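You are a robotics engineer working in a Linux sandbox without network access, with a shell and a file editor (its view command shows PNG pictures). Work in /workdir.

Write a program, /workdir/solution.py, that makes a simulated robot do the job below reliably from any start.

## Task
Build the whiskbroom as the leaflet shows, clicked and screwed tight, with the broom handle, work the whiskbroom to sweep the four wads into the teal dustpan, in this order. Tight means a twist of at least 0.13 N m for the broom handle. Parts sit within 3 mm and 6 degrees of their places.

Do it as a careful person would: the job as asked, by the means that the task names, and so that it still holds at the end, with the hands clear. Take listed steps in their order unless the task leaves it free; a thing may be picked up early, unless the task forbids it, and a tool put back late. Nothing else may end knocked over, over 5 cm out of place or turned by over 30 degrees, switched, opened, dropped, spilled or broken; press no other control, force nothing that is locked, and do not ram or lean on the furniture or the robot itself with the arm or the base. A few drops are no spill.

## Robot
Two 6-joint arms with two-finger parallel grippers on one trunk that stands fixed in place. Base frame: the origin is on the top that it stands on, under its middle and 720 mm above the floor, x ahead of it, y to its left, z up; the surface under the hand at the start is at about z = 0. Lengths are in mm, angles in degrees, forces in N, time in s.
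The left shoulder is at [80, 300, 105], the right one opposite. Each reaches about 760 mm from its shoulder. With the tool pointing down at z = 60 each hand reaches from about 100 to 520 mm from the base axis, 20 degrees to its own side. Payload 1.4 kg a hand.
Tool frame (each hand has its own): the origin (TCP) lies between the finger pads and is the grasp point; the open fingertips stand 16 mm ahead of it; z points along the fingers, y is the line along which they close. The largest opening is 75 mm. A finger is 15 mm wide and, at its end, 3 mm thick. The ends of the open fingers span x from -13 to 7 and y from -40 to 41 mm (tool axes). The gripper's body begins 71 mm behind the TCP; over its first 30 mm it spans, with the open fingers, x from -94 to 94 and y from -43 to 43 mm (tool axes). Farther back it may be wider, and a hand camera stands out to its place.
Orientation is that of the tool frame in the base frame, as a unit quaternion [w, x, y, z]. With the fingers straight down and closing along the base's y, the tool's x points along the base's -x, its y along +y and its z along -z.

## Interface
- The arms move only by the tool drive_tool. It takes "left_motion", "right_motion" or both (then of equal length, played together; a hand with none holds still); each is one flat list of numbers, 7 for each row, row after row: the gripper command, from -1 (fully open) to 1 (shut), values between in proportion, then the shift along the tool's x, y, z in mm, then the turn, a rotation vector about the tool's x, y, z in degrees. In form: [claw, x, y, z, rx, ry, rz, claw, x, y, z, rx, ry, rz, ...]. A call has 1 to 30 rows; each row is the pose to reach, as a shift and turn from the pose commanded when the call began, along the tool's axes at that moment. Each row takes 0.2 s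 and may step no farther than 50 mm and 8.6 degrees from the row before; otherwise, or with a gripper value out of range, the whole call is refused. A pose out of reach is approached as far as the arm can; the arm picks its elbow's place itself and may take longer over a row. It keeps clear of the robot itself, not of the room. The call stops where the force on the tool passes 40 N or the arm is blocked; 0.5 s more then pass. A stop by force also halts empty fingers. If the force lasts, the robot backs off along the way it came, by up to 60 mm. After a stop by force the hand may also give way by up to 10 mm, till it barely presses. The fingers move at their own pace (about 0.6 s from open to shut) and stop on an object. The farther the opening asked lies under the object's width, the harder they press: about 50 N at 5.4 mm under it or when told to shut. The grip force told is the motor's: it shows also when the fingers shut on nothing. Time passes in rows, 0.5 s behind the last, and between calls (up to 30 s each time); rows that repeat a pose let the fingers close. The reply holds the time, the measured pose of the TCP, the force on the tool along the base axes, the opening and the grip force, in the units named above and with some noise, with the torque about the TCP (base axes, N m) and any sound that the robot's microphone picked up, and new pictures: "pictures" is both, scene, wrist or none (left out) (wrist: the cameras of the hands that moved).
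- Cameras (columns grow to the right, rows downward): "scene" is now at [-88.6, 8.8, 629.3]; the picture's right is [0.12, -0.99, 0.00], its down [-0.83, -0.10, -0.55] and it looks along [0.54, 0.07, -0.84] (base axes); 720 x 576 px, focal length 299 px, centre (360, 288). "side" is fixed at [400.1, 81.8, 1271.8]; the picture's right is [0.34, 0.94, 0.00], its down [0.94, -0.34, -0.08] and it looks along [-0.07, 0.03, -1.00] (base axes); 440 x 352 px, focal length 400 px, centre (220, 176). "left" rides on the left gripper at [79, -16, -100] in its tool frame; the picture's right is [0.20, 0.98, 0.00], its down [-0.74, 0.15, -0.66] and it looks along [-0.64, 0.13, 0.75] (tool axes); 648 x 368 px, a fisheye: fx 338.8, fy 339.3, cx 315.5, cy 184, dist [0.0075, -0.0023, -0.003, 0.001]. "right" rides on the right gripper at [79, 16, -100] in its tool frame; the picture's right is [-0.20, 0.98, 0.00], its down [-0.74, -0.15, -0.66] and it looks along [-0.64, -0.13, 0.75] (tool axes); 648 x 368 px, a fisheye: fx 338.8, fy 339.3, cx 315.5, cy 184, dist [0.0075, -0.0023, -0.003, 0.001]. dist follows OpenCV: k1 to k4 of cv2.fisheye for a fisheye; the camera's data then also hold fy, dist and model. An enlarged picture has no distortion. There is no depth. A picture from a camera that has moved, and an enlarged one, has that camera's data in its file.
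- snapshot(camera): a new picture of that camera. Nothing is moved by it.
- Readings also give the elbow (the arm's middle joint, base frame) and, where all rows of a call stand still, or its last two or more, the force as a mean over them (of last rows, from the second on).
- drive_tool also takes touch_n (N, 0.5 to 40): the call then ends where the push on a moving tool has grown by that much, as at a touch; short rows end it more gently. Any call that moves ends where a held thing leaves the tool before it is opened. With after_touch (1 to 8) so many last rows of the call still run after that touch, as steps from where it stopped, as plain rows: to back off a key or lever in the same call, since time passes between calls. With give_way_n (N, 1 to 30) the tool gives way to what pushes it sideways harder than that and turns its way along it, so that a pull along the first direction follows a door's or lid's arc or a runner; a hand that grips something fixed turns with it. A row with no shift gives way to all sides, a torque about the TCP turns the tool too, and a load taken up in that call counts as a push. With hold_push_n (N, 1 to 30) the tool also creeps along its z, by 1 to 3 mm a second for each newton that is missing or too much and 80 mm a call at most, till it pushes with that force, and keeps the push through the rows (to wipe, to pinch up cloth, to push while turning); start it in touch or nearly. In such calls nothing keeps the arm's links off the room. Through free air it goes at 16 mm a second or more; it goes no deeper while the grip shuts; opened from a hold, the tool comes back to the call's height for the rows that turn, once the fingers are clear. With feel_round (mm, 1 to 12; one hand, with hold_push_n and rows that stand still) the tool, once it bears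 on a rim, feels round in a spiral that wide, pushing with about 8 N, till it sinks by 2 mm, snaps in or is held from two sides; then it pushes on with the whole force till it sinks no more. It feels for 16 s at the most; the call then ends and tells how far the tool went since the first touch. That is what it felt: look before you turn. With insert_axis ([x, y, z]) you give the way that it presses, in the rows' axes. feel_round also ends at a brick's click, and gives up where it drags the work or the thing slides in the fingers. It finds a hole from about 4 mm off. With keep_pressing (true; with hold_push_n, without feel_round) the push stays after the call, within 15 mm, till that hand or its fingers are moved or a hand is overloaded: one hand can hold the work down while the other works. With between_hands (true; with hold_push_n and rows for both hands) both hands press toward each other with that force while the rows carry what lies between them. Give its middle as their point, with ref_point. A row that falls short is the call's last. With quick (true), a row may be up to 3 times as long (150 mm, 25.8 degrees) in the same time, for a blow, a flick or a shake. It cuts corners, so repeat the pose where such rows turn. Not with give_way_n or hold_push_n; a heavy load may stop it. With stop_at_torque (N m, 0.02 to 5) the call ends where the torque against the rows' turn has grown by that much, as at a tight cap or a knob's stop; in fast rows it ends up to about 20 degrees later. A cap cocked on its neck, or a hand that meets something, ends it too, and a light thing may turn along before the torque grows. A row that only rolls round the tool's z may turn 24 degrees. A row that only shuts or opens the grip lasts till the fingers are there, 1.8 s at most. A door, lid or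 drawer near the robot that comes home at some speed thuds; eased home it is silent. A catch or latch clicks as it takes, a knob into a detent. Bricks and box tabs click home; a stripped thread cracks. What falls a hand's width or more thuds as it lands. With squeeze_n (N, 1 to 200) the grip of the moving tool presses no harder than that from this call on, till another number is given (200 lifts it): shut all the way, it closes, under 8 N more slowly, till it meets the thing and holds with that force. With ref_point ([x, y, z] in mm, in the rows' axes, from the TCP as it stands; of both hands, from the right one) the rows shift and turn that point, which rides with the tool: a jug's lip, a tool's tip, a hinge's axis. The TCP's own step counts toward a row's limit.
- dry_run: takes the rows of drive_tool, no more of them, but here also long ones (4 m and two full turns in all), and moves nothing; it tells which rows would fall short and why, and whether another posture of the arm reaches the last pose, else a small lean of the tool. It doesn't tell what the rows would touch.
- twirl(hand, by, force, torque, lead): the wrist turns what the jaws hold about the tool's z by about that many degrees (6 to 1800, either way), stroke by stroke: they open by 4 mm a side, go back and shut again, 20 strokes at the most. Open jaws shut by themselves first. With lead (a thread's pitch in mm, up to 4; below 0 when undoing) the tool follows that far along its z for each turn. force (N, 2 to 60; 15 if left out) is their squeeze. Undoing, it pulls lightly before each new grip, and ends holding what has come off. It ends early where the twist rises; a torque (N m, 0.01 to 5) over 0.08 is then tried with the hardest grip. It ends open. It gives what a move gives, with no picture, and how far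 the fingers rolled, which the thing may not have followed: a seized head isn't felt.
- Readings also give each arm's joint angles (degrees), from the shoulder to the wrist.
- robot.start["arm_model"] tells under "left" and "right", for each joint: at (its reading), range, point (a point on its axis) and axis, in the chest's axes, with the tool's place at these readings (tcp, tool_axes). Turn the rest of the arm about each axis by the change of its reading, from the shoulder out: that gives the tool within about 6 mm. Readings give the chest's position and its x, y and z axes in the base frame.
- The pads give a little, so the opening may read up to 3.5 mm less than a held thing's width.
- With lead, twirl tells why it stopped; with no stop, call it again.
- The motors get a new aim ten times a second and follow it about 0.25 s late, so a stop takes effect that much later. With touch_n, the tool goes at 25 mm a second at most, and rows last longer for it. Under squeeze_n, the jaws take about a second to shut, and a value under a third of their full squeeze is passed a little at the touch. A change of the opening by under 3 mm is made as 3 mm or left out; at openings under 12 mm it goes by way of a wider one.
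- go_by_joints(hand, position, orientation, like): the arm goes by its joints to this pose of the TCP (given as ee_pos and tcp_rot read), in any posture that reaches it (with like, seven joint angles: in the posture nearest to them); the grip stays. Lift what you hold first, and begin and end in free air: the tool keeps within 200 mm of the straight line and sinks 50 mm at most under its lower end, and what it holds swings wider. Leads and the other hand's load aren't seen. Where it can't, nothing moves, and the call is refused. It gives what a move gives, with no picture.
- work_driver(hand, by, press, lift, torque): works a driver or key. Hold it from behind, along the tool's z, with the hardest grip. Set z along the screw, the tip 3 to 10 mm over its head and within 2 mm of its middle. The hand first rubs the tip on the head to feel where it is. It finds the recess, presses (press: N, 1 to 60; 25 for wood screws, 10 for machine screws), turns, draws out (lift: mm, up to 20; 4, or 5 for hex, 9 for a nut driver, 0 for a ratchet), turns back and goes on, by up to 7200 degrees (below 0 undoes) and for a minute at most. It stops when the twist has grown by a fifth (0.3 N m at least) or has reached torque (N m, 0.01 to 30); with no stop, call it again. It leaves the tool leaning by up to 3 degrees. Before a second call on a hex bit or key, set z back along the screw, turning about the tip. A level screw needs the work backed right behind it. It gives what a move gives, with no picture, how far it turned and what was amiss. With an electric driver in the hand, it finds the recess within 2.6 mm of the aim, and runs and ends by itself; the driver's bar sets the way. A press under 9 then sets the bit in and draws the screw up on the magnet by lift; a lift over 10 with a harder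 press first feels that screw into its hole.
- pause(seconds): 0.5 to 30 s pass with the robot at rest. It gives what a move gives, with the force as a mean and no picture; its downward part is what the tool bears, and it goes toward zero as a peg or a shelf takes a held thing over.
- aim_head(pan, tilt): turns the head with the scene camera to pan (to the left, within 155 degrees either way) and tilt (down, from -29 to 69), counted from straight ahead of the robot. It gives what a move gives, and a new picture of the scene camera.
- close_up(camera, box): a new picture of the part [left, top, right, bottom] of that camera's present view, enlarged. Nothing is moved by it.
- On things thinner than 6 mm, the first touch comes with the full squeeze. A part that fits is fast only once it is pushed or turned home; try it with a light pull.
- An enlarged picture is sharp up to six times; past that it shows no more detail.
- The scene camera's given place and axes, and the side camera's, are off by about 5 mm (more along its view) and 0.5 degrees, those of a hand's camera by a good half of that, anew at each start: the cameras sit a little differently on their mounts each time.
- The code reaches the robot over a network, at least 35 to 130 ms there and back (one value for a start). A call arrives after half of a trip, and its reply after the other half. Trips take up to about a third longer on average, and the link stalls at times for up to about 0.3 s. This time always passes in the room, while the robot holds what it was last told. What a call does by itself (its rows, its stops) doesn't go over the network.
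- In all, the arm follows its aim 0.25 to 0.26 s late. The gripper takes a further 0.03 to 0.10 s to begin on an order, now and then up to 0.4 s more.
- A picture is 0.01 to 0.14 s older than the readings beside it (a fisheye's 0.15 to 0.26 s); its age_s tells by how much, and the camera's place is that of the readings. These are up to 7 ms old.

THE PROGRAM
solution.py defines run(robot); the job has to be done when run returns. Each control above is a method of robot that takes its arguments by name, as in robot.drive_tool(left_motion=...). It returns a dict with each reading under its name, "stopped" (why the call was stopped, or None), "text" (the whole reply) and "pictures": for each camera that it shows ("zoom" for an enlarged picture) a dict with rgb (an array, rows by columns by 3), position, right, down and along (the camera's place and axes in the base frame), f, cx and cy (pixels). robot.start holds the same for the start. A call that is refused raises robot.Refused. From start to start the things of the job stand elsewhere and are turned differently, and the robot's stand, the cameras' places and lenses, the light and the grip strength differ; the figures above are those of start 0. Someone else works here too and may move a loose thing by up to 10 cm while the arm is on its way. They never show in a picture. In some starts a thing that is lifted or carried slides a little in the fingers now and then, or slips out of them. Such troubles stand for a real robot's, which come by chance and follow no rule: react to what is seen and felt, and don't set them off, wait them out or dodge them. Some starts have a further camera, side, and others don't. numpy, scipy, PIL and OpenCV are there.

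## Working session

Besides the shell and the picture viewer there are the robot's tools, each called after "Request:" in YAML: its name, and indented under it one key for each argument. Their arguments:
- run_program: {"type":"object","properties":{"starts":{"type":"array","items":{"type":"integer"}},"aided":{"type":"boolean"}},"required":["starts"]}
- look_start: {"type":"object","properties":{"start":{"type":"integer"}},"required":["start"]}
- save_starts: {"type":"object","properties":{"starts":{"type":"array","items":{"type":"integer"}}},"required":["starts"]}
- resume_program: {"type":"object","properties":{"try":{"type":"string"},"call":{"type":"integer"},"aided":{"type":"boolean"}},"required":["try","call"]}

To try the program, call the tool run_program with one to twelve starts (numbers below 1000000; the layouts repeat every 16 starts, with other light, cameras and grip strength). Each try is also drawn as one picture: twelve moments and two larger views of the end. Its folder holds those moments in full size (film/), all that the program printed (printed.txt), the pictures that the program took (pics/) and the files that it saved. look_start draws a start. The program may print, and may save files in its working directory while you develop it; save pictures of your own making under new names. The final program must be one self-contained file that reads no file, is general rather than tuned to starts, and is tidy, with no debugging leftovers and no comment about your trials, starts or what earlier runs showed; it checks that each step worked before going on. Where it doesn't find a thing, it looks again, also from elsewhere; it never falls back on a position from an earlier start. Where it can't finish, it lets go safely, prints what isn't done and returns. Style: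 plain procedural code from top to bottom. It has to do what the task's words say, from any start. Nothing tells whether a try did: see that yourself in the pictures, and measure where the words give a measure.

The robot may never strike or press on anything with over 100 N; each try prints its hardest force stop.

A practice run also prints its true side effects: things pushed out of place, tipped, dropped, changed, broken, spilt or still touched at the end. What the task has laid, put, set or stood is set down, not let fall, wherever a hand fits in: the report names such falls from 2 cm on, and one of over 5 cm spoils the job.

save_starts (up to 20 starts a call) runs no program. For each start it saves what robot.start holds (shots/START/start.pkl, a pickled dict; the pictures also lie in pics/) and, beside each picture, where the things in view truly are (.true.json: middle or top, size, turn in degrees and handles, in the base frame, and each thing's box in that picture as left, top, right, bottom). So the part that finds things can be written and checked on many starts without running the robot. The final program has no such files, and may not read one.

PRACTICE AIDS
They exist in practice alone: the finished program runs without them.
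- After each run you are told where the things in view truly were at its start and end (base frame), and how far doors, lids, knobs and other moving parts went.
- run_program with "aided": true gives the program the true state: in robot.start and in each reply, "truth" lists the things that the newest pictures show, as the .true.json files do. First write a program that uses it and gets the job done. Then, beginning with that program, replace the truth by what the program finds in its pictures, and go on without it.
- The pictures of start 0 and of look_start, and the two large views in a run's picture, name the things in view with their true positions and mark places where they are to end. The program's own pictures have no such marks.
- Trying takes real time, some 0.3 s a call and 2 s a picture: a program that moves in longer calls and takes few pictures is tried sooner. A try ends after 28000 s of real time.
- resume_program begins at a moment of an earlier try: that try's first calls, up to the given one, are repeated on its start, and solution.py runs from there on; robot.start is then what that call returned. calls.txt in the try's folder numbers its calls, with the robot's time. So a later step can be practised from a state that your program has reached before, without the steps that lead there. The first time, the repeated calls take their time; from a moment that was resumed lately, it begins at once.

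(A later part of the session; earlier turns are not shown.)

```bash
cd /workdir && cat src/50_move.py src/55_grip.py
```

```text
# ---------------------------------------------------------------- keeping clear


def put_thing(name, shape, pose=np.eye(4)):
    """Note where a thing stands, so that the arms keep clear of it."""
    world["things"][name] = {"shape": shape, "pose": pose, "planes": placed_planes(shape, pose)}


def put_part(name, pose):
    put_thing(name, PARTS[name]["shape"], pose)
    world["last seen"][name] = middle_of(name, pose)


def pose_of(name):
    return world["things"][name]["pose"]


def all_solids(but=()):
    return [planes for name, thing in world["things"].items() if name not in but for planes in thing["planes"]]


def skin(shape, spacing):
    """Points along all edges of a shape and across its faces."""
    points = []
    for body in shape:
        corners = body["corners"]
        for a, b, c in corners[ConvexHull(corners).simplices]:
            n = int(max(length(b - a), length(c - a), length(c - b)) / spacing * 1.5) + 1
            points += [a + ((b - a) * i + (c - a) * j) / n for i in range(n + 1) for j in range(n + 1 - i)]
    points = np.array(points)
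    return np.vstack([body["corners"] for body in shape]
                     + [points[np.unique(np.floor(points / spacing), axis=0, return_index=True)[1]]])


def balls(points, radius):
    return np.c_[points, np.full(len(points), radius)]


FINGER_SKIN = skin(finger_shape(0, 1), 9)
HAND_BALLS = np.vstack([balls([(x, y, -77) for x in (-79, -55, -30, -8) for y in (-32, -11, 11, 32)], 14),
                        balls([(-72, 0, -95)], 22), balls([(-44, 0, z) for z in (-105, -125, -145, -170)], 32)])
LINK_BALLS = ((0, balls([(0, 0, z) for z in (-80, -40, 0)], 55)),
              (1, balls([(0, 0, z) for z in range(0, 265, 44)], 48)),
              (2, np.vstack([balls([(-60, 0, z) for z in range(35, 246, 35)], 45), balls([(-35, 0, -5)], 70)])),
              (3, balls([(0, 0, 37)], 42)))


def robot_balls(hand, joints, width):
    """Balls that fill the arm, the gripper and what it holds; those of the arm's foot come first."""
    arm = arms[hand]
    poses = true_links(hand, joints)
    finger = FINGER_SKIN + (0, width / 2, 0)
    camera = carry(arm["mount"], (0, 0, -10))
    on_tool = np.vstack([balls([camera], 21), balls(np.linspace(camera, (-44, 0, -113), 7)[1:5], 11), HAND_BALLS,
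                         balls(finger, 0), balls(finger * (1, -1, 1), 0), arm["load"]])
    return np.vstack([np.c_[carry(poses[link], group[:, :3]), group[:, 3]]
                      for link, group in LINK_BALLS + ((6, on_tool),)])


def clearance_test(hand, but=(), width=None):
    """A function that tells how far the arm stays from everything at given joint angles."""
    solids = all_solids(but)
    width = opening(hand) if width is None else width
    other = robot_balls(OTHER[hand], read_joints(OTHER[hand]), opening(OTHER[hand]))
    other = np.vstack([other[other[:, 3] > 0], other[other[:, 3] == 0][::12] + (0, 0, 0, 8)])
    foot, arm_count = 10, sum(len(group) for _, group in LINK_BALLS)

    def gap_between(a, b):
        return (cdist(a[:, :3], b[:, :3]) - a[:, 3:] - b[:, 3]).min()

    def clearance(joints):
        own = robot_balls(hand, joints, width)
        free, camera = own[foot:], own[arm_count:arm_count + 1]
        return min((gaps(solids, free[:, :3]) - free[:, 3]).min(), gap_between(own, other) - 40,
                   gap_between(camera, own[:foot]), gap_between(own[arm_count + 1:], own[:foot]) - 10,
                   gap_between(camera, own[foot:arm_count]) + 15)

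    return clearance


# ---------------------------------------------------------------- moving

SHAKE = np.array([1, -0.8, -0.9, -1.8, 2, 2])
MOST_LEAD = np.array([0.7, 1.1, 1.2, 1.9, 1.6, 1.5])
CARRYING_SPEED = 0.6


def play(hand, aims, **options):
    """Send joint aims as rows, with more rows put in where a step would be too long."""
    arm = arms[hand]
    aims = [aim for a, b in zip([arm["aim"]] + aims, aims) for aim in np.linspace(a, b, int(stride(hand, a, b) / 1.06) + 2)[1:]]
    for first in range(0, len(aims), 30):
        back = inverse(links(hand, arm["aim"])[-1])
        rows = []
        for aim in aims[first:first + 30]:
            step = back @ links(hand, aim)[-1]
            rows += [arm["claw"], *step[:3, 3], *turn_vector(step)]
            note_aim(hand, aim)
        reply = call("drive_tool", **{hand + "_motion": [float(x) for x in rows]}, pictures="none", **options)
        why = reply["stopped"] or next((key for key in reply if "out of reach" in key), None)
        if why:
            arm["aim"], arm["astray"] = read_joints(hand), True
            raise Trouble(f"the {hand} arm did not get through: {why}")


def anchor(hand):
    """After a stop, make the robot's aim agree again with the one that rows are counted from."""
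    arm = arms[hand]
    if arm.pop("astray", False):
        pose = links(hand, arm["aim"])[-1]
        vector = np.radians(turn_vector(pose))
        call("go_by_joints", hand=hand, position=pose[:3, 3].tolist(), like=list(world["reading"][hand + "_joint angles"]),
             orientation=[math.cos(length(vector) / 2), *(unit(vector) * math.sin(length(vector) / 2)).tolist()])


def stride(hand, a, b):
    """How many rows at full speed lie between two sets of joint angles."""
    change = change_between(links(hand, a)[-1], links(hand, b)[-1])
    return max(length(change[:3]) / 44, length(change[3:]) / 7.6, np.abs(a - b).max() / 9)


def timed(hand, corners, speed, clearance=None):
    """Joint aims, one for each row, that ease along a path at a share of the full speed.

    The wrist trails the other joints, so the arm slows down where it passes close to things.
    """
    fine = [corners[0]]
    for a, b in zip(corners, corners[1:]):
        fine += list(np.linspace(a, b, int(np.abs(a - b).max() / 3) + 2)[1:])
    rooms = np.array([clearance(joints) if clearance else np.inf for joints in fine])
    speeds = np.clip((minimum_filter1d(rooms, 3) - 5) / 32, 0.22, speed)
    way = np.cumsum([0] + [(stride(hand, a, b) + 1e-9) / share for a, b, share in zip(fine, fine[1:], speeds)])
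    for count in range(1, 1000):
        steps = np.minimum(1, 0.4 * np.minimum(np.arange(count) + 1, count - np.arange(count) - 0.3))
        if steps.sum() >= way[-1]:
            break
    marks = np.cumsum(steps) / steps.sum() * way[-1]
    return list(np.array([np.interp(marks, way, column) for column in np.array(fine).T]).T)


def find_path(hand, goal, margin, but=()):
    """Corners of a path to the goal's joint angles that keeps a margin except near its ends, or None."""
    clearance = clearance_test(hand, but)
    ends = (read_joints(hand), goal)
    end_gaps = [clearance(end) - 1.5 for end in ends]

    def is_clear(a, b):
        way, part = max(length((b - a) * JOINT_LEVER), 1), 0.0
        while True:
            joints = a + (b - a) * min(part, 1)
            gap = clearance(joints)
            if gap < min(margin, *(end_gap + 0.04 * length((joints - end) * JOINT_LEVER)
                                   for end, end_gap in zip(ends, end_gaps))):
                return False
            if part >= 1:
                return True
            part += max(0.8 * gap, 8) / way

    if end_gaps[1] < -2:
        return None
    if is_clear(*ends):
        return list(ends)
    chance = np.random.default_rng(0)
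    trees = [[[end]] for end in ends]
    for attempt in range(700):
        tree, other = trees[attempt % 2], trees[1 - attempt % 2]
        path = tree[chance.integers(len(tree))]
        step = chance.normal(size=6) * chance.uniform(1, 12) * (1, 1, 1, 1, 1.5, 2.5)
        via = path[-1] + step + chance.uniform(-12, 0) * np.array([0, 1, 0, chance.uniform(-1, 0.5), 0, 0])
        via = np.clip(via, JOINT_RANGE[:, 0] + 2.5, JOINT_RANGE[:, 1] - 2.5)
        if joint_room(via) < 2 or not is_clear(path[-1], via):
            continue
        tree.append(path + [via])
        nearest = min(other, key=lambda path: length((path[-1] - via) * JOINT_LEVER))
        for meeting in (nearest, other[chance.integers(len(other))]):
            if is_clear(via, meeting[-1]):
                corners = (tree[-1] + meeting[::-1])[::1 - 2 * (attempt % 2)]
                short = [0]
                while short[-1] < len(corners) - 1:
                    short.append(next(i for i in range(len(corners) - 1, short[-1], -1)
                                      if i == short[-1] + 1 or is_clear(corners[short[-1]], corners[i])))
                return [corners[i] for i in short]
    return None


def travel(hand, goal, but=()):
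    """Take the arm through free air to the goal's joint angles."""
    corners = find_path(hand, goal, world["margin"], but) or find_path(hand, goal, world["margin"] / 3, but)
    if corners is None:
        raise Trouble(f"the {hand} arm found no clear way")
    arms[hand]["watching"] = False
    speed = CARRYING_SPEED if "held" in arms[hand] else 1.0
    play(hand, timed(hand, [arms[hand]["aim"]] + corners[1:], speed, clearance_test(hand, but)) + [goal])
    anchor(hand)


def joints_along(hand, poses):
    joints = [joints_for(hand, pose, spare=0.8) for pose in poses]
    if any(step is None for step in joints):
        raise Trouble(f"the {hand} arm does not reach that far")
    return joints


def aims_along(hand, poses):
    """The joint aims that hold the tool at poses against the weight of what it carries."""
    return np.array([joints - load_torques(hand, links(hand, joints)) / STIFFNESS for joints in joints_along(hand, poses)])


def poses_between(a, b, step):
    change = change_between(a, b)
    count = int(max(length(change[:3]) / step, length(change[3:]) / min(6, step))) + 1
    return [nudged(a, change * (i + 1) / count) for i in range(count)]


def follow(hand, poses, leads=0):
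    """Lead the tool through poses, one for each row, pulling each joint ahead by its friction."""
    joints, aims = read_joints(hand), aims_along(hand, poses)
    steps = np.diff(aims, axis=0, prepend=[joints - load_torques(hand, links(hand, joints)) / STIFFNESS])
    play(hand, list(aims + FRICTION_LAG * np.clip(steps / 0.06, -1, 1) + leads))


def glide(hand, goal, step=8.0):
    """Move the tool in a straight line, by about step mm a row."""
    follow(hand, poses_between(tool_now(hand), goal, step))


def come_in(hand, start, goal, lead, shake=0):
    """Go back to a pose and come from there to the goal, with a lead on each joint.

    Friction leaves the same error each time, and more surely so if all joints are
    shaken loose first. Gives the lead that would have made up for the error.
    """
    far, near = aims_along(hand, [start, goal]) + lead
    loose = far + SHAKE
    play(hand, [far] + [loose, loose, far, far] * shake + [(far + near) / 2, near, near])
    return lead + joints_along(hand, [goal])[0] - arms[hand]["calibration"][PLAY] * arm_state(hand)[2] - read_joints(hand)


def settle(hand, start, goal, point, within, shake=0, tries=4, lead=None):
    """Come in to a pose again and again until a point that rides with the tool is where it should be.

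    Height counts less than the place seen from above. Gives the joints' lead.
    """
    far, near = joints_along(hand, [start, goal])
    if lead is None:
        lead = FRICTION_LAG * np.clip((near - far) / 0.3, -1, 1)
    for attempt in range(tries):
        better = come_in(hand, start, goal, lead, shake)
        now = tool_now(hand)
        miss = length((carry(now, point) - carry(goal, point)) * (1, 1, 0.5))
        if max(miss, length(change_between(now, goal)[3:]) / 1.3) < within * (1 + attempt / 8) or attempt == tries - 1:
            return lead
        lead = np.clip(lead + (better - lead) * (1 if attempt == 0 else 0.6), -MOST_LEAD, MOST_LEAD)


def set_jaws(hand, width, squeeze=200):
    """Open or shut the fingers with the arm at rest."""
    arms[hand]["claw"] = float(np.clip(1 - width / 37.5, -1, 1))
    play(hand, [arms[hand]["aim"]], squeeze_n=squeeze)


def hold(hand, name, pose):
    """Note that a part, which is now at this pose, rides in the hand."""
    world["things"].pop(name, None)
    in_tool = inverse(tool_now(hand)) @ pose
    arms[hand]["held"] = name, in_tool
    arms[hand]["load"] = balls(carry(in_tool, skin(PARTS[name]["shape"], 9)), 0)


def held_pose(hand):
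    return tool_now(hand) @ arms[hand]["held"][1]


def note_release(hand, pose):
    """Note that the held part is no longer in the hand but at a pose."""
    put_part(arms[hand].pop("held")[0], pose)
    arms[hand]["load"] = np.zeros((0, 4))
    arms[hand].pop("best score", None)


def let_go(hand, width, pose):
    note_release(hand, pose)
    set_jaws(hand, width)


# ---------------------------------------------------------------- looking


def go_to_look(hand, target, radius, distance, toward=None, slack=25.0, but=(), apart=(), sights=()):
    """Bring the hand's camera to a clear view of a ball round the target.

    toward is the wanted direction of the view, apart lists directions to keep away from,
    and sights are points that matter more than the rest.
    """
    arm = arms[hand]
    target = np.asarray(target, float)
    mount = camera_mount(hand, arm["calibration"])
    clearance = clearance_test(hand)
    screens = all_solids(UNSEEN + tuple(but)) + sum(hand_solids(OTHER[hand]).values(), [])
    here = read_joints(hand)
    chance = np.random.default_rng(len(arm["fixes"]))
    probes = target + np.vstack([circle(0.7 * radius, 0, 12), circle(0.35 * radius, 0, 6), (0, 0, 0)])
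    probes = np.vstack([probes, *list(sights) * 3])
    sideways = max(0.05, 0.7 - radius / distance)
    options = []
    for attempt in range(2500):
        if len(options) >= 30 or (attempt > 1000 and options):
            break
        wanted = -UP if toward is None else unit(toward)
        direction = unit(wanted + chance.normal(size=3) * np.radians(slack) * 0.6 * (1 + attempt / 1500))
        far = distance * chance.uniform(0.9, 1.2 + attempt / 2500)
        in_camera = unit([chance.uniform(-sideways, sideways), chance.uniform(-0.5, -0.2), 1])
        camera = frame(target - far * direction, direction, chance.normal(size=3)) @ inverse(frame((0, 0, 0), in_camera, (1, 0, 0)))
        joints = joints_for(hand, camera @ inverse(mount), spare=3)
        if joints is None or any(angle_between(direction, other) < 30 for other in apart):
            continue
        if clearance(joints) < world["margin"] + 3:
            continue
        fingers = placed_planes(gripper_shape(opening(hand)), camera @ inverse(mount))
        covered = hidden(screens + fingers, camera[:3, 3], probes).mean()
        options.append((angle_between(direction, wanted) / slack + 3 * far / distance + 8 * covered
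                        + np.abs(joints - here).max() / 90, attempt, joints))
    for _, _, joints in sorted(options)[:4]:
        if find_path(hand, joints, world["margin"]) is not None:
            travel(hand, joints)
            return rest(hand)
    raise Trouble(f"the {hand} camera found no place to look from")


def rest(hand):
    """Wait until the arm has stopped swinging."""
    for _ in range(3):
        before = read_pose(hand)
        call("pause", seconds=0.5)
        if length(change_between(before, read_pose(hand)) * (1, 1, 1, 3, 3, 3)) < 0.8:
            break


# ---------------------------------------------------------------- choosing a grip


def hand_balls(width):
    finger = FINGER_SKIN + (0, width / 2, 0)
    return np.vstack([HAND_BALLS, balls(finger, 0), balls(finger * (1, -1, 1), 0)])


def grips(name, twins, firm, weak=(), axis=np.eye(4)):
    """The ways to hold a part, firm ones and such as only carry it, and the turns that leave it looking the same.

    Each kind is the height on the axis that is gripped, how far along the pads that is,
    the width there, the headings from which it may be taken, and a cost.
    """
    solids = placed_planes(PARTS[name]["shape"], np.eye(4))
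    options = []
    for kind in [*firm, *weak]:
        height, depth, width, headings, cost = kind
        around = hand_balls(width + 3)
        for toward in headings:
            for lean in range(-132, 133, 3):
                tool = axis @ leaning((0, 0, height), toward, lean) @ shift(0, 0, -depth)
                if (gaps(solids, carry(tool, around[:, :3])) - 1.2 * around[:, 3]).min() > 0:
                    options.append((tool, width, cost + abs(lean) / 40, kind in weak))
    return {**dict(zip(("tools", "widths", "costs", "weak"), map(np.array, zip(*options)))), "twins": np.array(twins)}


def all_grips():
    half, round_ = [np.eye(4), turn_z(180)], [turn_z(yaw) for yaw in range(0, 360, 10)]

    def flipped(height):
        return round_ + [shift(0, 0, height) @ turn_x(180) @ twin for twin in round_]

    sides = ((24.4, [0]), (18, [90]))
    tuft = grips(TUFTS[0], half, [(92, depth, *side, cost) for side in sides for depth, cost in ((9, 0), (12, 2))],
                 [(60, 11, 21, [0], 4)])
    return {"shoulder": grips("shoulder", half, [(34, 6, 30, [90], 0)], [(68, 7, 10, range(0, 180, 15), 3)]),
            "collar": grips("collar", flipped(12), [(10.6, 9, 29, [0], 0), (6, 9, 29, [0], 0), (8, 12, 29, [0], 2)]),
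            "handle": grips("handle", round_, [(48, 6, 21, [0], 0), (48, 10, 21, [0], 2)]),
            "sleeve": grips("sleeve", flipped(47), [(24, 6, 25.5, [0], 0), (38, 6, 25.5, [0], 0.5), (24, 10, 25.5, [0], 2)]),
            "cap": grips("cap", half, [(10.6, 9, 25, range(0, 180, 10), 0), (6, 10, 25, range(0, 180, 10), 0)]),
            "broom": grips("broom", half, [(170, 6, 21, range(-10, 11, 5), 0)]),
            "dustpan": grips("dustpan", half[:1], [(way, 6, 24, range(0, 360, 10), way / 20) for way in (22, 40, 60)], axis=PAN_HANDLE),
            **{name: tuft for name in TUFTS}}


FLOORS = ("table", "mat", "holders")
SPARE_WIDTH = 15


def backed(tool, way=35):
    """The pose from which the tool comes to a grip."""
    return shift(way * unit(UP - tool[:3, 2])) @ tool


def station(pose, *moves, weak=0.0, steepest=180):
    """A place for a part, with the motions that the hand must be able to make with it there.

    weak is what a weak grip costs there, and steepest the lean beyond which the tool pushes badly.
    """
    return {"pose": pose, "moves": moves or (shift(0, 0, 40),), "weak": weak, "steepest": steepest}


def hopeful_costs(hand, name, place):
    """What each grip on each twin of the part costs at a station, as far as reach and the ground tell."""
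    ways = world["grips"][name]
    tools = place["pose"] @ ways["twins"][:, None] @ ways["tools"]
    joints = rough_joints(hand, tools)
    room = joint_room(joints)
    ok = room > 2.5
    for move in place["moves"]:
        room[ok] = np.minimum(room[ok], joint_room(rough_joints(hand, move @ tools[ok])))
        ok = room > 2.5
    half = np.broadcast_to(ways["widths"], ok.shape)[ok][:, None, None] / 2 + SPARE_WIDTH / 2
    corners = np.array([(x, side * y, z, 0, side) for side in (-1, 1) for x, y, z in ((6.5, 3, 15.5), (-6.5, 3, 15.5), (-94, 25, -51))]
                       + [(*carry(camera_mount(hand, arms[hand]["calibration"]), (0, 0, -10)), 21, 0)])
    points = corners[:, :3] + half * np.outer(corners[:, 4], (0, 1, 0))
    points = points @ tools[ok][:, :3, :3].transpose(0, 2, 1) + tools[ok][:, None, :3, 3]
    floors = [planes for floor in FLOORS for planes in world["things"][floor]["planes"]]
    heights = gaps(floors, points.reshape(-1, 3)).reshape(-1, len(corners)) - corners[:, 3]
    costs = np.full(ok.shape, np.inf)
    costs[ok] = np.where(heights.min(1) > 0, 2 / (heights.min(1).clip(0) + 0.5) + 20 / room[ok] + 12 / (heights[:, 2:].min(1, initial=99, where=corners[2:, 2] < 0).clip(0) + 2)
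                         + 10 * np.abs(tools[ok][:, 2, 1]) + np.abs(joints[ok][:, 4] - 90) / 30, np.inf)
    leans = np.degrees(np.arccos(-tools[..., 2, 2].clip(-1, 1)))
    return costs + np.where(ways["weak"], place["weak"], 0) + (leans - place["steepest"]).clip(0) / 5


def crowding(hand, name, place, tool, width):
    """What it costs that other things are near when the tool grips the part at a station."""
    clearance = clearance_test(hand, (name,) + FLOORS[:2], width + SPARE_WIDTH)
    gap = 10.0
    for pose in [tool, backed(tool), backed(tool, 15)] + [move @ tool for move in place["moves"]]:
        joints = joints_for(hand, pose)
        gap = min(gap, -1 if joints is None else clearance(joints))
        if gap < 1:
            return np.inf
    return 10 / gap - 1


def spare_stations(name):
    """Free places where a part can be put down to be taken in another way."""
    part = PARTS[name]
    spots = [(-125, -40, MAT_TOP), (-125, 50, MAT_TOP)]
    if name == "broom":
        spots = [(x, y, MAT_TOP * (y < 300)) for x, y in ((-125, -10), (-150, -10), (-125, -60), (-200, 500))]
    points = skin(part["shape"], 12)
    others = all_solids((name,) + FLOORS)
    places = []
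    for rest in part["rests"]:
        upright = rest[2, 2] > 0.99
        if upright and name in TUFTS + ["broom"]:
            continue
        round_ = upright and len(world["grips"][name]["twins"]) > 2
        for spot in spots + [(x, y, HOLDER_TOP) for x, y in HOLDERS[:1] if upright and name == "cap"]:
            for yaw in range(0, 1 if round_ else 180 if upright else 360, 10 if upright else 30):
                pose = shift(spot) @ turn_z(yaw) @ rest
                if gaps(others, carry(pose, points)).min() > 15:
                    places.append(station(pose))
    return places


def plan_move(hand, name, here, goal):
    """Choose how to take a part and where to bring it: to the goal, or to where it can be taken better.

    Gives the tool's pose for the grip, the width gripped, the part's new pose, whether that is the goal,
    and the cost of the whole way.
    """
    ways = world["grips"][name]
    places = [here, goal]
    costs = np.array([hopeful_costs(hand, name, place) for place in places]) + ways["costs"] / 2
    best, checked = costs.min(1), set()
    for _ in range(3000):
        to_go, take_up = [best[1]], []
        for _ in range(3 * (len(places) > 2)):
            take_up.append(best[2:] + to_go[-1])
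            to_go.append((best[2:] + take_up[-1].min(1)[:, None]).min(0) + 8)
        totals = best[0] + np.array(to_go)
        if totals.min() > 22 and len(places) == 2:
            places += spare_stations(name)
            costs = np.concatenate([costs, [hopeful_costs(hand, name, place) + ways["costs"] / 2 for place in places[2:]]])
            best = costs.min(1)
            continue
        if totals.min() == np.inf:
            break
        regrips, grip = np.unravel_index(totals.argmin(), totals.shape)
        chain = [(0, grip)]
        for later in take_up[:regrips][::-1]:
            via = (best[2:, grip] + later.min(1)).argmin()
            chain += [(via + 2, grip), (via + 2, later[via].argmin())]
            grip = chain[-1][1]
        chain = [(i, costs[i, :, grip].argmin(), grip) for i, grip in chain + [(1, grip)]]
        tools = [places[i]["pose"] @ ways["twins"][twin] @ ways["tools"][grip] for i, twin, grip in chain]
        if checked.issuperset(chain):
            return tools[0], ways["widths"][chain[0][2]], tools[1] @ inverse(tools[0]) @ here["pose"], regrips == 0, totals.min()
        for (i, twin, grip), tool in zip(chain, tools):
            if (i, twin, grip) not in checked:
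                checked.add((i, twin, grip))
                costs[i, twin, grip] += crowding(hand, name, places[i], tool, ways["widths"][grip])
                best[i, grip] = costs[i, :, grip].min()
    raise Trouble(f"the {hand} hand found no way to take the {name}")


def lifting_station(name):
    return station(pose_of(name), shift(0, 0, 100 if name == "broom" else 45))


def effort(hand, name, goal):
    """What it would cost a hand to bring a part to its station; infinite if it cannot."""
    try:
        return plan_move(hand, name, lifting_station(name), goal)[-1]
    except Trouble:
        return np.inf
```

```bash
cd /workdir && cat src/60_start.py src/70_fetch.py
```

```text
# ---------------------------------------------------------------- getting ready

PARTS_MIDDLE = np.array([-50, -270, 12.0])
LOOSE = ["shoulder", "sleeve", "collar", "cap"]


def begin(robot):
    """Set up what is known of the arms and the room before anything is seen."""
    world.clear()
    world.update({"robot": robot, "reading": robot.start, "things": {}, "margin": 25.0, "built": ["bar"], "heard": "",
                  "last seen": {name: PARTS_MIDDLE for name in PARTS}, "in holder": {"handle", *TUFTS}, "searches": 0,
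                  "put on": None})
    for hand in SIDE:
        lens = robot.start["pictures"][hand]
        camera = shift(lens["position"])
        camera[:3, :3] = np.array([lens["right"], lens["down"], lens["along"]]).T
        left, _, right = np.linalg.svd(camera[:3, :3])
        camera[:3, :3] = left @ right
        calibration = CALIBRATION_GUESS.copy()
        calibration[:2] = -415, -30
        arms[hand] = {"calibration": calibration, "aim": read_joints(hand), "lag": np.zeros(6), "pull": np.zeros(6), "claw": -1.0,
                      "fixes": [], "watching": False,
                      "doubt": np.diag(CALIBRATION_DOUBT ** 2), "first": read_joints(hand),
                      "mount": inverse(read_pose(hand)) @ camera, "load": np.zeros((0, 4)),
                      "lens": (lens["f"], (lens["cx"], lens["cy"]), lens["rgb"].shape[:2])}
    put_thing("table", [block((-900, 900), (-900, 1200), (-50, 0))])
    put_thing("mat", [MAT])
    put_thing("posts", POSTS + [SPARE_PEG])
    put_thing("parts' space", [block((-260, 130), (-410, -110), (0, 130))])
    put_thing("dustpan's space", [block((-220, 330), (320, 720), (0, 80))])
    put_part("bar", np.eye(4))
    put_thing("holders", HOLDER_BLOCKS)
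    for name, (x, y) in zip(TUFTS, HOLDERS):
        put_part(name, shift(x, y, MAT_TOP))
    put_part("handle", shift(HANDLE_PEG))
    put_room("left")
    world["grips"] = all_grips()


# Joint angles from which each hand's camera sees the mat and the jig, well above everything.
SURVEY = {"left": [(40, -3, 87, 79, 92, 24), (51, 29, 53, 81, 99, 64), (12, -5, 109, 45, 42, 56),
                   (22, 16, 80, 81, 72, -34), (65, 3, 96, 75, 120, -103), (76, -47, 135, 46, 123, -98)],
          "right": [(53, 9, 79, 78, 93, 32), (44, 31, 48, 80, 95, 80), (-11, -13, 109, 72, 36, 2),
                    (28, 20, 74, 77, 36, -18), (73, 10, 93, 84, 125, -80), (55, -22, 110, 68, 102, -106)]}


def put_room(hand):
    """Note the fixed surroundings and the space behind the jig, which are known from the robot's foot."""
    base = base_pose(arms[hand]["calibration"])
    first = arms[hand]["first"]
    base[:3, 3] += tool_at(hand, first)[:3, 3] - carry(base, links(hand, first)[-1][:3, 3])
    jig = inverse(base)[0, 3]
    put_thing("room", [block((jig + 290, 900), (-900, 1200), (0, 900)), block((-300, 800), (-600, -500), (0, 900)),
                       box(30, 30, 0, 700), box(55, 55, 0, 40)], base)
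    put_thing("edge's space", [block((-300, 900), (770, 900), (0, 20))], base)
    put_thing("cloth's space", [solid([(jig + x, y, z) for x, z in ((95, 0), (95, 70), (200, 115), (290, 115), (290, 0))
                                       for y in (100, 335)])], base)
    put_thing("leaflet's space", [solid([(x, y, z) for x, z in ((450, 0), (620, 275), (700, 0), (700, 275))
                                         for y in (-480, 110)])], base)


def find_kit(hand):
    """Look at the kit from several sides until the arm knows where it stands."""
    views = []
    for joints in SURVEY[hand]:
        travel(hand, np.array(joints, float))
        rest(hand)
        views.append(take_picture(hand))
        views[-1]["fixed"] = fix_on_kit(views[-1])
    for view in views:
        view["fixed"] = view["fixed"] or fix_on_kit(view)
    if sum(view["fixed"] for view in views) < 3:
        raise Trouble(f"the {hand} camera did not find the kit")
    learn_grey(hand, [view for view in views if view["fixed"]])
    put_room(hand)
    world["survey"] = views


def rise():
    """Lift both hands out from among the things."""
    for hand in SIDE:
        play(hand, timed(hand, [arms[hand]["aim"], arms[hand]["aim"] - (0, 22, 0, 0, 0, 0)], 0.7))


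def park(hand):
    if np.abs(arms[hand]["aim"] - PARKED[hand]).max() > 1:
        travel(hand, PARKED[hand])


def find_loose_parts():
    """Find the leaflet and the parts that lie about."""
    wide = []
    for toward in ((0.3, 0.1, -1), (0.1, -0.6, -1), (0.7, 0.5, -1)):
        go_to_look("right", PARTS_MIDDLE, 250, 330, toward, slack=15)
        wide.append(take_picture("right", PARTS_MIDDLE, 250))
        fix_on_kit(wide[-1])
    find_leaflet(world["survey"] + wide)
    find_parts(LOOSE, wide, PARTS_MIDDLE, 260)
    world["things"].pop("parts' space", None)
    world["margin"] = 12.0


# ---------------------------------------------------------------- fetching parts


def study_from_here(hand, target, radius):
    """A picture of a place; a wide one from the same spot tells where exactly the camera is."""
    view, wide = take_picture(hand, target, radius), take_picture(hand)
    if fix_on_kit(wide):
        view["camera"] = wide["camera"]
    return view


def study(hand, target, radius, distance, toward=None, **options):
    go_to_look(hand, target, radius, distance, toward, **options)
    return study_from_here(hand, target, radius)


def direction_of(view, target):
    return unit(target - view["camera"][:3, 3])


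def inspect(hand, name):
    """Look closely at a part from two sides; tells whether it is near where it was last seen."""
    middle, radius = middle_of(name, pose_of(name)), PARTS[name]["radius"]
    views = []
    for side in (-1, 1):
        toward = carry(turn_z(heading(middle - true_links(hand, PARKED[hand])[0][:3, 3]) + 45 * side), (1, 0, -1))
        views.append(study(hand, middle, radius + 20, 130 + 1.3 * radius, toward, but=[name],
                           apart=[direction_of(view, middle) for view in views]))
    pose, fit = best_pose(name, views, middle, [world["things"].pop(name)["pose"]])
    if fit > 0.5:
        put_part(name, pose)
    return fit > 0.5


def search(name):
    """Find a part anew, first near where it was last seen and then all over the table."""
    world["things"].pop(name, None)
    world["in holder"].discard(name)
    last = world["last seen"][name]
    areas = [(x, y) for x in (-200, 0) for y in (-350, -120, 120, 350)]
    areas.sort(key=lambda area: length(area - last[:2]))
    for centre, radius in [(last[:2], 140), (last[:2], 250)] + [(area, 180) for area in areas]:
        hand = "left" if centre[1] > 0 else "right"
        park(OTHER[hand])
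        put_thing("parts' space", [drum((radius, 0), (radius, 80))], shift(*centre, 0))
        world["searches"] += 1
        views = []
        for around in (-110, 0, 110):
            toward = carry(turn_z(around + wrap(37 * world["searches"], 90)), (0.45, 0, -1))
            try:
                views.append(study(hand, (*centre, 12), radius, 170 + 0.6 * radius, toward, slack=15))
            except Trouble:
                continue
        del world["things"]["parts' space"]
        if len(views) > 1:
            find_parts([name], views, centre, radius)
        if name in world["things"]:
            return
    raise Trouble(f"the {name} was not found")


def last_look(hand, name):
    """The small motion that brings a part from where it was seen to where it shows now; None if it is gone."""
    pose = pose_of(name)
    middle = middle_of(name, pose)
    views = [take_picture(hand, middle, PARTS[name]["radius"] + 15)]
    doubt = np.array([1.5, 1.5, 0.7, 0.2, 0.2, 1])
    motion, share = fit_edges(views, {name: pose}, shift(middle), doubt, 3)
    moved = climb(name, patches(name, views, middle), pose, [0, 1])[1]
    other, other_share = fit_edges(views, {name: moved}, shift(middle), doubt, 3)
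    if other_share > share + 0.1 and length((other @ moved - motion @ pose)[:3, 3]) > 4:
        return None
    return motion if share > 0.25 else None


def take(hand, name, tool, width):
    """Close the fingers on a part at a pose of the tool, after a last look at it."""
    set_jaws(hand, width + SPARE_WIDTH)
    travel(hand, joints_along(hand, [backed(tool)])[0])
    rest(hand)
    arms[hand]["taken from"] = [] if name in world["in holder"] else [pose_of(name)]
    world["in holder"].discard(name)
    motion = last_look(hand, name)
    if motion is None:
        raise Trouble(f"the {name} is not where it was seen")
    pose, tool = motion @ pose_of(name), motion @ tool
    glide(hand, backed(tool, 8), 6)
    settle(hand, backed(tool, 8), tool, np.zeros(3), 1.2)
    set_jaws(hand, 0)
    gripped = opening(hand)
    if abs(gripped - width + 1) > 4:
        set_jaws(hand, width + SPARE_WIDTH)
        glide(hand, backed(tool))
        raise Trouble(f"the fingers missed the {name}: they shut to {gripped} mm")
    arms[hand]["gripped"], arms[hand]["troubles"] = gripped, 0
    off_middle = carry(inverse(tool_now(hand)), tool[:3, 3])[1]
    hold(hand, name, shift(-off_middle * tool[:3, 1]) @ pose)


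def tool_for(hand, pose):
    """The tool's pose that brings the held part to a pose."""
    return pose @ inverse(arms[hand]["held"][1])


def release(hand, pose):
    """Open the fingers on a part that rests at a pose and take the hand away."""
    name, tool = held(hand)[0], tool_now(hand)
    let_go(hand, opening(hand) + SPARE_WIDTH, pose)
    on_stick = name in ("handle", "sleeve", "cap", "broom") and pose[2, 2] > 0.9 and tool[2, 3] > 150
    glide(hand, tool @ shift(0, 0, -35) if on_stick else backed(tool), 6)


def set_down(hand, pose):
    """Stand the held part at a pose and take the hand away."""
    travel(hand, joints_along(hand, [shift(0, 0, 18) @ tool_for(hand, pose)])[0])
    rest(hand)
    check_hold(hand, [take_picture(hand, middle_of(*held(hand)), PARTS[held(hand)[0]]["radius"] + 10)])
    tool = tool_for(hand, pose)
    glide(hand, shift(0, 0, 5) @ tool, 4)
    glide(hand, shift(0, 0, -0.7) @ tool, 1.5)
    release(hand, pose)


def put_aside(hand):
    """Set the held part down where it was taken from or at a free place, tipped up a little if the grip needs that."""
    name = held(hand)[0]
    near_floor, in_air = clearance_test(hand, FLOORS), clearance_test(hand)
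    around = hand_balls(opening(hand) + SPARE_WIDTH)
    floors = [planes for floor in FLOORS for planes in world["things"][floor]["planes"]]
    rests = [place["pose"] @ twin for place in spare_stations(name) for twin in world["grips"][name]["twins"]]
    for tip, pose in [(0, pose) for pose in arms[hand]["taken from"]] + [(tip, pose) for tip in (0, 12, 24, 36) for pose in rests]:
        if tip:
            axis = unit(np.cross(UP, tool_for(hand, pose)[:3, 2]))
            middle = shift(middle_of(name, pose))
            pose = middle @ turn(tip * axis) @ inverse(middle) @ pose
            pose = shift(0, 0, -height_over_ground(name, pose)) @ pose
        tool = tool_for(hand, pose)
        if (gaps(floors, carry(tool, around[:, :3])) - around[:, 3]).min() > -0.5:
            joints = [joints_for(hand, step, 3) for step in (tool, shift(0, 0, 18) @ tool, backed(tool))]
            if all(step is not None for step in joints) and min(near_floor(joints[0]), in_air(joints[1])) > 5:
                return set_down(hand, pose)
    raise Trouble(f"no place was found to put the {name} down")


def held(hand):
    return arms[hand]["held"][0], held_pose(hand)


def check_hold(hand, views):
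    """Measure how the part sits in the fingers; if it fits badly where it was, try where it may have slid."""
    name, pose = held(hand)
    tool = tool_now(hand)

    def fit(start):
        motion, share = fit_edges(views, {name: start}, tool, np.array([3, 1, 3, 1, 5, 1.0]), 5)
        return (share + colour_match(name, views, motion @ start)) / 2, motion @ start

    score, fitted = fit(pose)
    if score < 0.87 * arms[hand].get("best score", 0.75):
        slides = [shift(x, 0, z) @ turn_y(tip) for x in (-7, 0, 7) for z in (-3, 4, 11) for tip in range(-20, 21, 4)]
        small = patches(name, views, middle_of(name, pose))
        seeds = sorted((tool @ slide @ inverse(tool) @ pose for slide in slides), key=lambda seed: -colour_score(name, small, seed))
        other_score, other = max((fit(seed) for seed in seeds[:8]), key=lambda result: result[0])
        if other_score > score + 0.06:
            score, fitted = fit(other)
    arms[hand]["best score"] = max(score, arms[hand].get("best score", 0))
    hold(hand, name, fitted)
    return score


def choose_hand(name, goal):
    """The nearer hand, unless the other one does better; a hand that watches the slots stays there if it can."""
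    near = "left" if middle_of(name, pose_of(name))[1] > 0 else "right"
    far, easy = OTHER[near], 7.5 if name in TUFTS else 1000
    if name in TUFTS and arms[far]["watching"] and effort(near, name, goal) < easy:
        return near
    park(far)
    near_effort = effort(near, name, goal)
    if near_effort < easy:
        return near
    park(near)
    if effort(far, name, goal) < near_effort:
        return far
    if near_effort < np.inf:
        return near
    del world["things"][name]
    raise Trouble(f"neither hand found a way to take the {name}")


def fetch(hand, name, goal):
    """Take a part so that it can be brought to its station; gives the pose that it is to have there."""
    for _ in range(4):
        if name not in world["in holder"] and not inspect(hand, name):
            raise Trouble(f"the {name} is not where it was seen")
        here = lifting_station(name)
        tool, width, pose, at_goal, _ = plan_move(hand, name, here, goal)
        take(hand, name, tool, width)
        glide(hand, here["moves"][0] @ tool_now(hand), 6)
        if at_goal:
            return pose
        set_down(hand, pose)
    raise Trouble(f"the {name} could not be taken the right way")


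# ---------------------------------------------------------------- fitting parts


def post_watcher(hand, joint, radius):
    """Bring the other hand's camera to where it sees the work from the side and is out of the way."""
    staying = hand == "left" and arms[hand]["held"][0] in TUFTS
    put_thing("work space", [block((-250, 60), (-140, 140), (0, 330)) if staying else drum((60, 0), (60, 330))])
    sight = carry(turn_z(heading(tool_now(hand)[:3, 2]) + 90 * SIDE[hand]), (1, 0, -0.35))
    try:
        study(OTHER[hand], joint, radius, 260 if staying else 210, sight, slack=15, but=world["built"])
    finally:
        del world["things"]["work space"]
    arms[OTHER[hand]]["watching"] = True


def look_at_broom(hand, point, radius):
    """A picture of the broom round a point; it corrects the arm's idea of where the broom stands."""
    view = take_picture(hand, point, radius)
    built = {name: pose_of(name) for name in world["built"]}
    motion, view["share"] = fit_edges([view], built, shift(point), np.array([1.5, 1.5, 1.5, 0.4, 0.4, 0.4]), 3)
    if view["share"] > 0.25:
        view["camera"] = inverse(motion) @ view["camera"]
        arms[hand]["calibration"][:3] -= carry(motion, point) - point
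    return view


def watch_joint(hand, joint, radius):
    """Measure with both cameras where the held part is over the broom."""
    views = [look_at_broom(side, joint, radius) for side in (hand, OTHER[hand])]
    check_hold(hand, views)
    name, pose = held(hand)
    if name == "cap":
        hold(hand, name, fit_edges(views, {name: pose}, pose, np.array([0.2, 0.2, 0.2, 0.2, 0.2, 10]), 1.5)[0] @ pose)


def bearing(hand, tool, point, force):
    """The joint aims with which the tool, touching at a pose, bears straight down at a point."""
    joints = joints_along(hand, [shift(0, 0, -0.12 * force) @ tool])[0]
    return np.clip(joints + lead_for(hand, joints, point, -force * UP), JOINT_RANGE[:, 0] + 1, JOINT_RANGE[:, 1] - 1)


def push(hand, tool, point, force):
    """Bear down on a point and ease off again; tells whether something snapped home."""
    shares = (0, 0.25, 0.5, 0.75, 0.9, 1, 1, 1, 1, 0.6, 0.3, 0)
    play(hand, [bearing(hand, tool, point, force * share) for share in shares])
    return "snap" in world["heard"] or "click" in world["heard"]


def lower(hand, pose, way, lead, step):
    """Take the held part straight down from a pose, with the joints' lead that brought it there."""
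    depths = np.r_[np.linspace(0, way, int(abs(way) / step) + 2)[1:], way]
    play(hand, list(aims_along(hand, [tool_for(hand, shift(0, 0, -depth) @ pose) for depth in depths]) + lead))


def enter(hand, seat, entry, radius, least):
    """Bring the held part's underside onto what takes it, by least mm or more, and give the joints' lead.

    entry is the way from their first meeting to the seat. A tuft is lined up above its neighbours' heads.
    """
    name = arms[hand]["held"][0]
    rim = shift(0, 0, entry) @ seat
    hover = 16 if name in TUFTS else 2.5
    travel(hand, joints_along(hand, [tool_for(hand, shift(0, 0, hover + 8) @ rim)])[0])
    look = carry(rim, (0, 0, radius / 3))
    if not arms[OTHER[hand]]["watching"]:
        post_watcher(hand, look, radius)
    rest(hand)
    watch_joint(hand, look, radius)
    glide(hand, tool_for(hand, shift(0, 0, hover + 6.5) @ rim), 4)
    lead = None
    for attempt in range(7):
        start, goal = (tool_for(hand, shift(0, 0, height) @ rim) for height in (hover + 6.5, hover))
        lead = settle(hand, start, goal, arms[hand]["held"][1][:3, 3], 0.5, shake=1, lead=lead)
        watch_joint(hand, look, radius)
        off = change_between(rim, held_pose(hand))
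        if length(off[:2]) < (1.2 if name in TUFTS else 0.7) + 0.1 * attempt and abs(off[5]) < 2.5 + attempt:
            lower(hand, shift(0, 0, hover) @ rim, hover + 6.5, lead, 2)
            if name in TUFTS:
                watch_joint(hand, look, radius)
            off = change_between(rim, held_pose(hand))
            if off[2] < -least and length(off[:2]) < 3.5:
                return lead
            lower(hand, held_pose(hand), off[2] - hover - 6.5, lead, 4)
    raise Trouble(f"the {name} did not go on")


# ---------------------------------------------------------------- building the broom

# For each part: the height of its seat, the way that it goes in to get there, how far it must go
# in without a push, the size of the view on the joint, and the pushes with which it snaps home.
JOINTS = {**{name: (16.7, 84.3, 4, 60, (17, 24, 30)) for name in TUFTS},
          "shoulder": (101, 12.7, 4, 90, (20, 26, 32)),
          "collar": (155, 22, 4, 35, ()),
          "handle": (167.5, 9.5, 3.3, 30, ()),
          "sleeve": (227.3, 55.2, 3.5, 30, ()),
          "cap": (274.7, 7.8, 2, 30, (12, 17, 24))}
SLOT_OF = dict(zip(TUFTS, (2, 1, 0, 3, 4, 5)))
ORDER = TUFTS + ["shoulder", "collar", "handle", "sleeve", "cap"]
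TUFT_DROP = 18
LEAST_TWIST = 0.17


def holder_of(name):
    return next((hand for hand in SIDE if arms[hand].get("held", [None])[0] == name), None)


def seat_station(name):
    height, entry = JOINTS[name][:2]
    if name in TUFTS:
        return station(shift(0, SLOTS[SLOT_OF[name]], height + TUFT_DROP), shift(0, 0, 92), weak=np.inf)
    strokes = [turn_z(-angle) for angle in (30, 60, 90) if name == "handle"]
    return station(shift(0, 0, height), shift(0, 0, entry + 11), *strokes, weak=3, steepest=60 if name == "cap" else 180)


def put_on(name):
    """Fetch a part and let it down on the broom as far as it goes without a push."""
    height, entry, least, radius, _ = JOINTS[name]
    if holder_of(name) is None:
        if name not in world["things"]:
            search(name)
        world["hand"] = choose_hand(name, seat_station(name))
        world["seat"] = fetch(world["hand"], name, seat_station(name))
        world["seat"][2, 3] = height
    hand, seat = world["hand"], world["seat"]
    lead = enter(hand, seat, entry, radius, least)
    world["heard"], world["grip"] = "", shift(0, 0, -height) @ tool_for(hand, seat)
    if name != "handle":
        lower(hand, shift(0, 0, entry - 6.5) @ seat, entry - 6.5 - TUFT_DROP * (name in TUFTS), lead, 5 if name in TUFTS else 3)
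    world["put on"] = name


def height_seen(hand, name, pose, radius):
    """How high a part that is about at a pose on the broom truly sits, or None if it is not there."""
    view = look_at_broom(hand, pose[:3, 3] + 2.5 * UP if name == "handle" else middle_of(name, pose), radius)
    motion, share = fit_edges([view], {name: pose}, pose, np.array([0.3, 0.3, 3, 0.5, 0.5, 0.01]), 2.5)
    return (motion @ pose)[2, 3] if share > 0.3 else None


def check_seat(hand, name, seat, within):
    """Make sure by looking that a part that has been let go sits on its seat; else it is to be fetched anew."""
    radius = JOINTS[name][3]
    seen = height_seen(OTHER[hand], name, seat, radius) if arms[OTHER[hand]]["watching"] else None
    for side in (-1, 1):
        if seen is None or abs(seen - seat[2, 3]) > within:
            go_to_look(hand, middle_of(name, seat), radius, 170, (1, 0.5 * side, -0.6), but=[name])
            seen = height_seen(hand, name, seat, radius)
    if seen is None or abs(seen - seat[2, 3]) > within:
        world["put on"] = None
        raise Trouble(f"the {name} does not sit home")


def press_tuft(hand, name, seat):
    """Let a tuft go in its slot and press it home with the shut fingertips."""
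    if holder_of(name):
        let_go(hand, opening(hand) + 10, seat)
        glide(hand, shift(0, 0, 15) @ tool_now(hand), 6)
    set_jaws(hand, 0)
    head, tip = carry(seat, (0, 0, 97)), np.array([5, 0, 15.5])
    clearance, options = clearance_test(hand, [name]), []
    for toward in range(-90, 91, 15):
        for lean in range(12, 50, 6):
            top = leaning(head, toward, lean) @ shift(-tip)
            joints = joints_for(hand, shift(0, 0, 22) @ top, 3)
            if joints is not None and clearance(joints) > 8:
                room = joint_room(joints + lead_for(hand, joints, head, -24 * UP))
                options.append((np.abs(joints - read_joints(hand)).max() / 25 + lean / 15 + max(0, 3 - room), toward, top))
    if not options:
        raise Trouble(f"the {hand} hand found no way to press the {name}")
    top = min(options, key=lambda option: option[0])[2]
    for _ in range(2):
        travel(hand, joints_along(hand, [shift(0, 0, 22) @ top])[0])
        glide(hand, shift(0, 0, 10) @ top, 5)
        settle(hand, shift(0, 0, 10) @ top, shift(0, 0, 3) @ top, tip, 1.5)
        snapped = any(push(hand, top, head, force) for force in JOINTS[name][4])
        glide(hand, shift(0, 0, 30) @ top, 6)
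        if snapped:
            return
    check_seat(hand, name, seat, 0.6)


def snap_on(hand, name, seat):
    """Push a part home until it clicks; a weak grip is first changed for a firm one."""
    if holder_of(name) and arms[hand]["gripped"] < 15:
        release(hand, shift(0, 0, max(0, held_pose(hand)[2, 3] - seat[2, 3])) @ seat)
    if not holder_of(name):
        park(OTHER[hand])
        here = station(pose_of(name), shift(0, 0, JOINTS[name][1] + 11), weak=np.inf, steepest=55)
        take(hand, name, *plan_move(hand, name, here, here)[:2])
    if not any(push(hand, tool_for(hand, seat), seat[:3, 3], force) for force in JOINTS[name][4]):
        world["put on"] = None
        raise Trouble(f"the {name} did not click")
    release(hand, seat)


def slide_on(hand, name, seat):
    """Bring a loose fit to rest on its seat."""
    if holder_of(name):
        push(hand, tool_for(hand, seat), seat[:3, 3], 6)
        release(hand, seat)
    check_seat(hand, name, seat, 2.5)


def screw_on(hand, name, seat):
    """Turn the handle down its stud, stroke by stroke with the whole hand going round it, until it is tight."""
    park(OTHER[hand])
    grip = world["grip"]
    if holder_of(name):
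        note_release(hand, held_pose(hand))
    height = pose_of(name)[2, 3]
    if opening(hand) > 30:
        travel(hand, joints_along(hand, [shift(0, 0, height) @ grip @ shift(0, 0, -35)])[0])
        glide(hand, shift(0, 0, height) @ grip, 5)
        set_jaws(hand, 0, 40)
    clearance = clearance_test(hand, ("shoulder", "collar", name), 41)

    def farthest(angles):
        for angle, beyond in zip(angles, angles[1:]):
            joints = joints_for(hand, shift(0, 0, height) @ turn_z(beyond) @ grip, 3)
            if joints is None or clearance(joints) < 8:
                return angle
        return angles[-1]

    begin_at, end_at = farthest(range(0, 45, 5)), farthest(range(0, -135, -5))
    angle, twists, tight = 0, world.setdefault("twists", []), 0
    for _ in range(int(2400 / max(begin_at - end_at, 40))):
        angles = np.r_[np.linspace(angle, end_at, (angle - end_at) // 7 + 2), end_at]
        poses = [shift(0, 0, height + (a - angle) * 1.5 / 360) @ turn_z(a) @ grip for a in angles]
        follow(hand, poses, np.array([bearing(hand, pose, height * UP, 2) - joints_for(hand, pose, 0.8) for pose in poses]))
        twists.append(world["reading"][hand + "_moment"][2])
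        set_jaws(hand, 39)
        seen = height_seen(hand, name, shift(0, 0, max(height - 0.4, seat[2, 3])), 28)
        height = height if seen is None else seen
        put_part(name, shift(0, 0, height))
        tight += twists[-1] > np.percentile(twists, 30) + LEAST_TWIST and height < seat[2, 3] + 2
        angle = begin_at if tight < 2 else (begin_at + end_at) // 2
        angles = np.r_[np.linspace(end_at, angle, (angle - end_at) // 7 + 2), angle]
        follow(hand, [shift(0, 0, height) @ turn_z(a) @ grip for a in angles])
        if tight == 2:
            put_part(name, seat)
            return glide(hand, tool_now(hand) @ shift(0, 0, -35), 6)
        set_jaws(hand, 0, 40)
    raise Trouble("the handle did not get tight")


def add_part(name):
    """Fetch a part, put it on the broom and make it fast."""
    if world["put on"] != name:
        put_on(name)
    fasten = press_tuft if name in TUFTS else screw_on if name == "handle" else snap_on if JOINTS[name][4] else slide_on
    fasten(world["hand"], name, world["seat"])
    world["built"].append(name)
```

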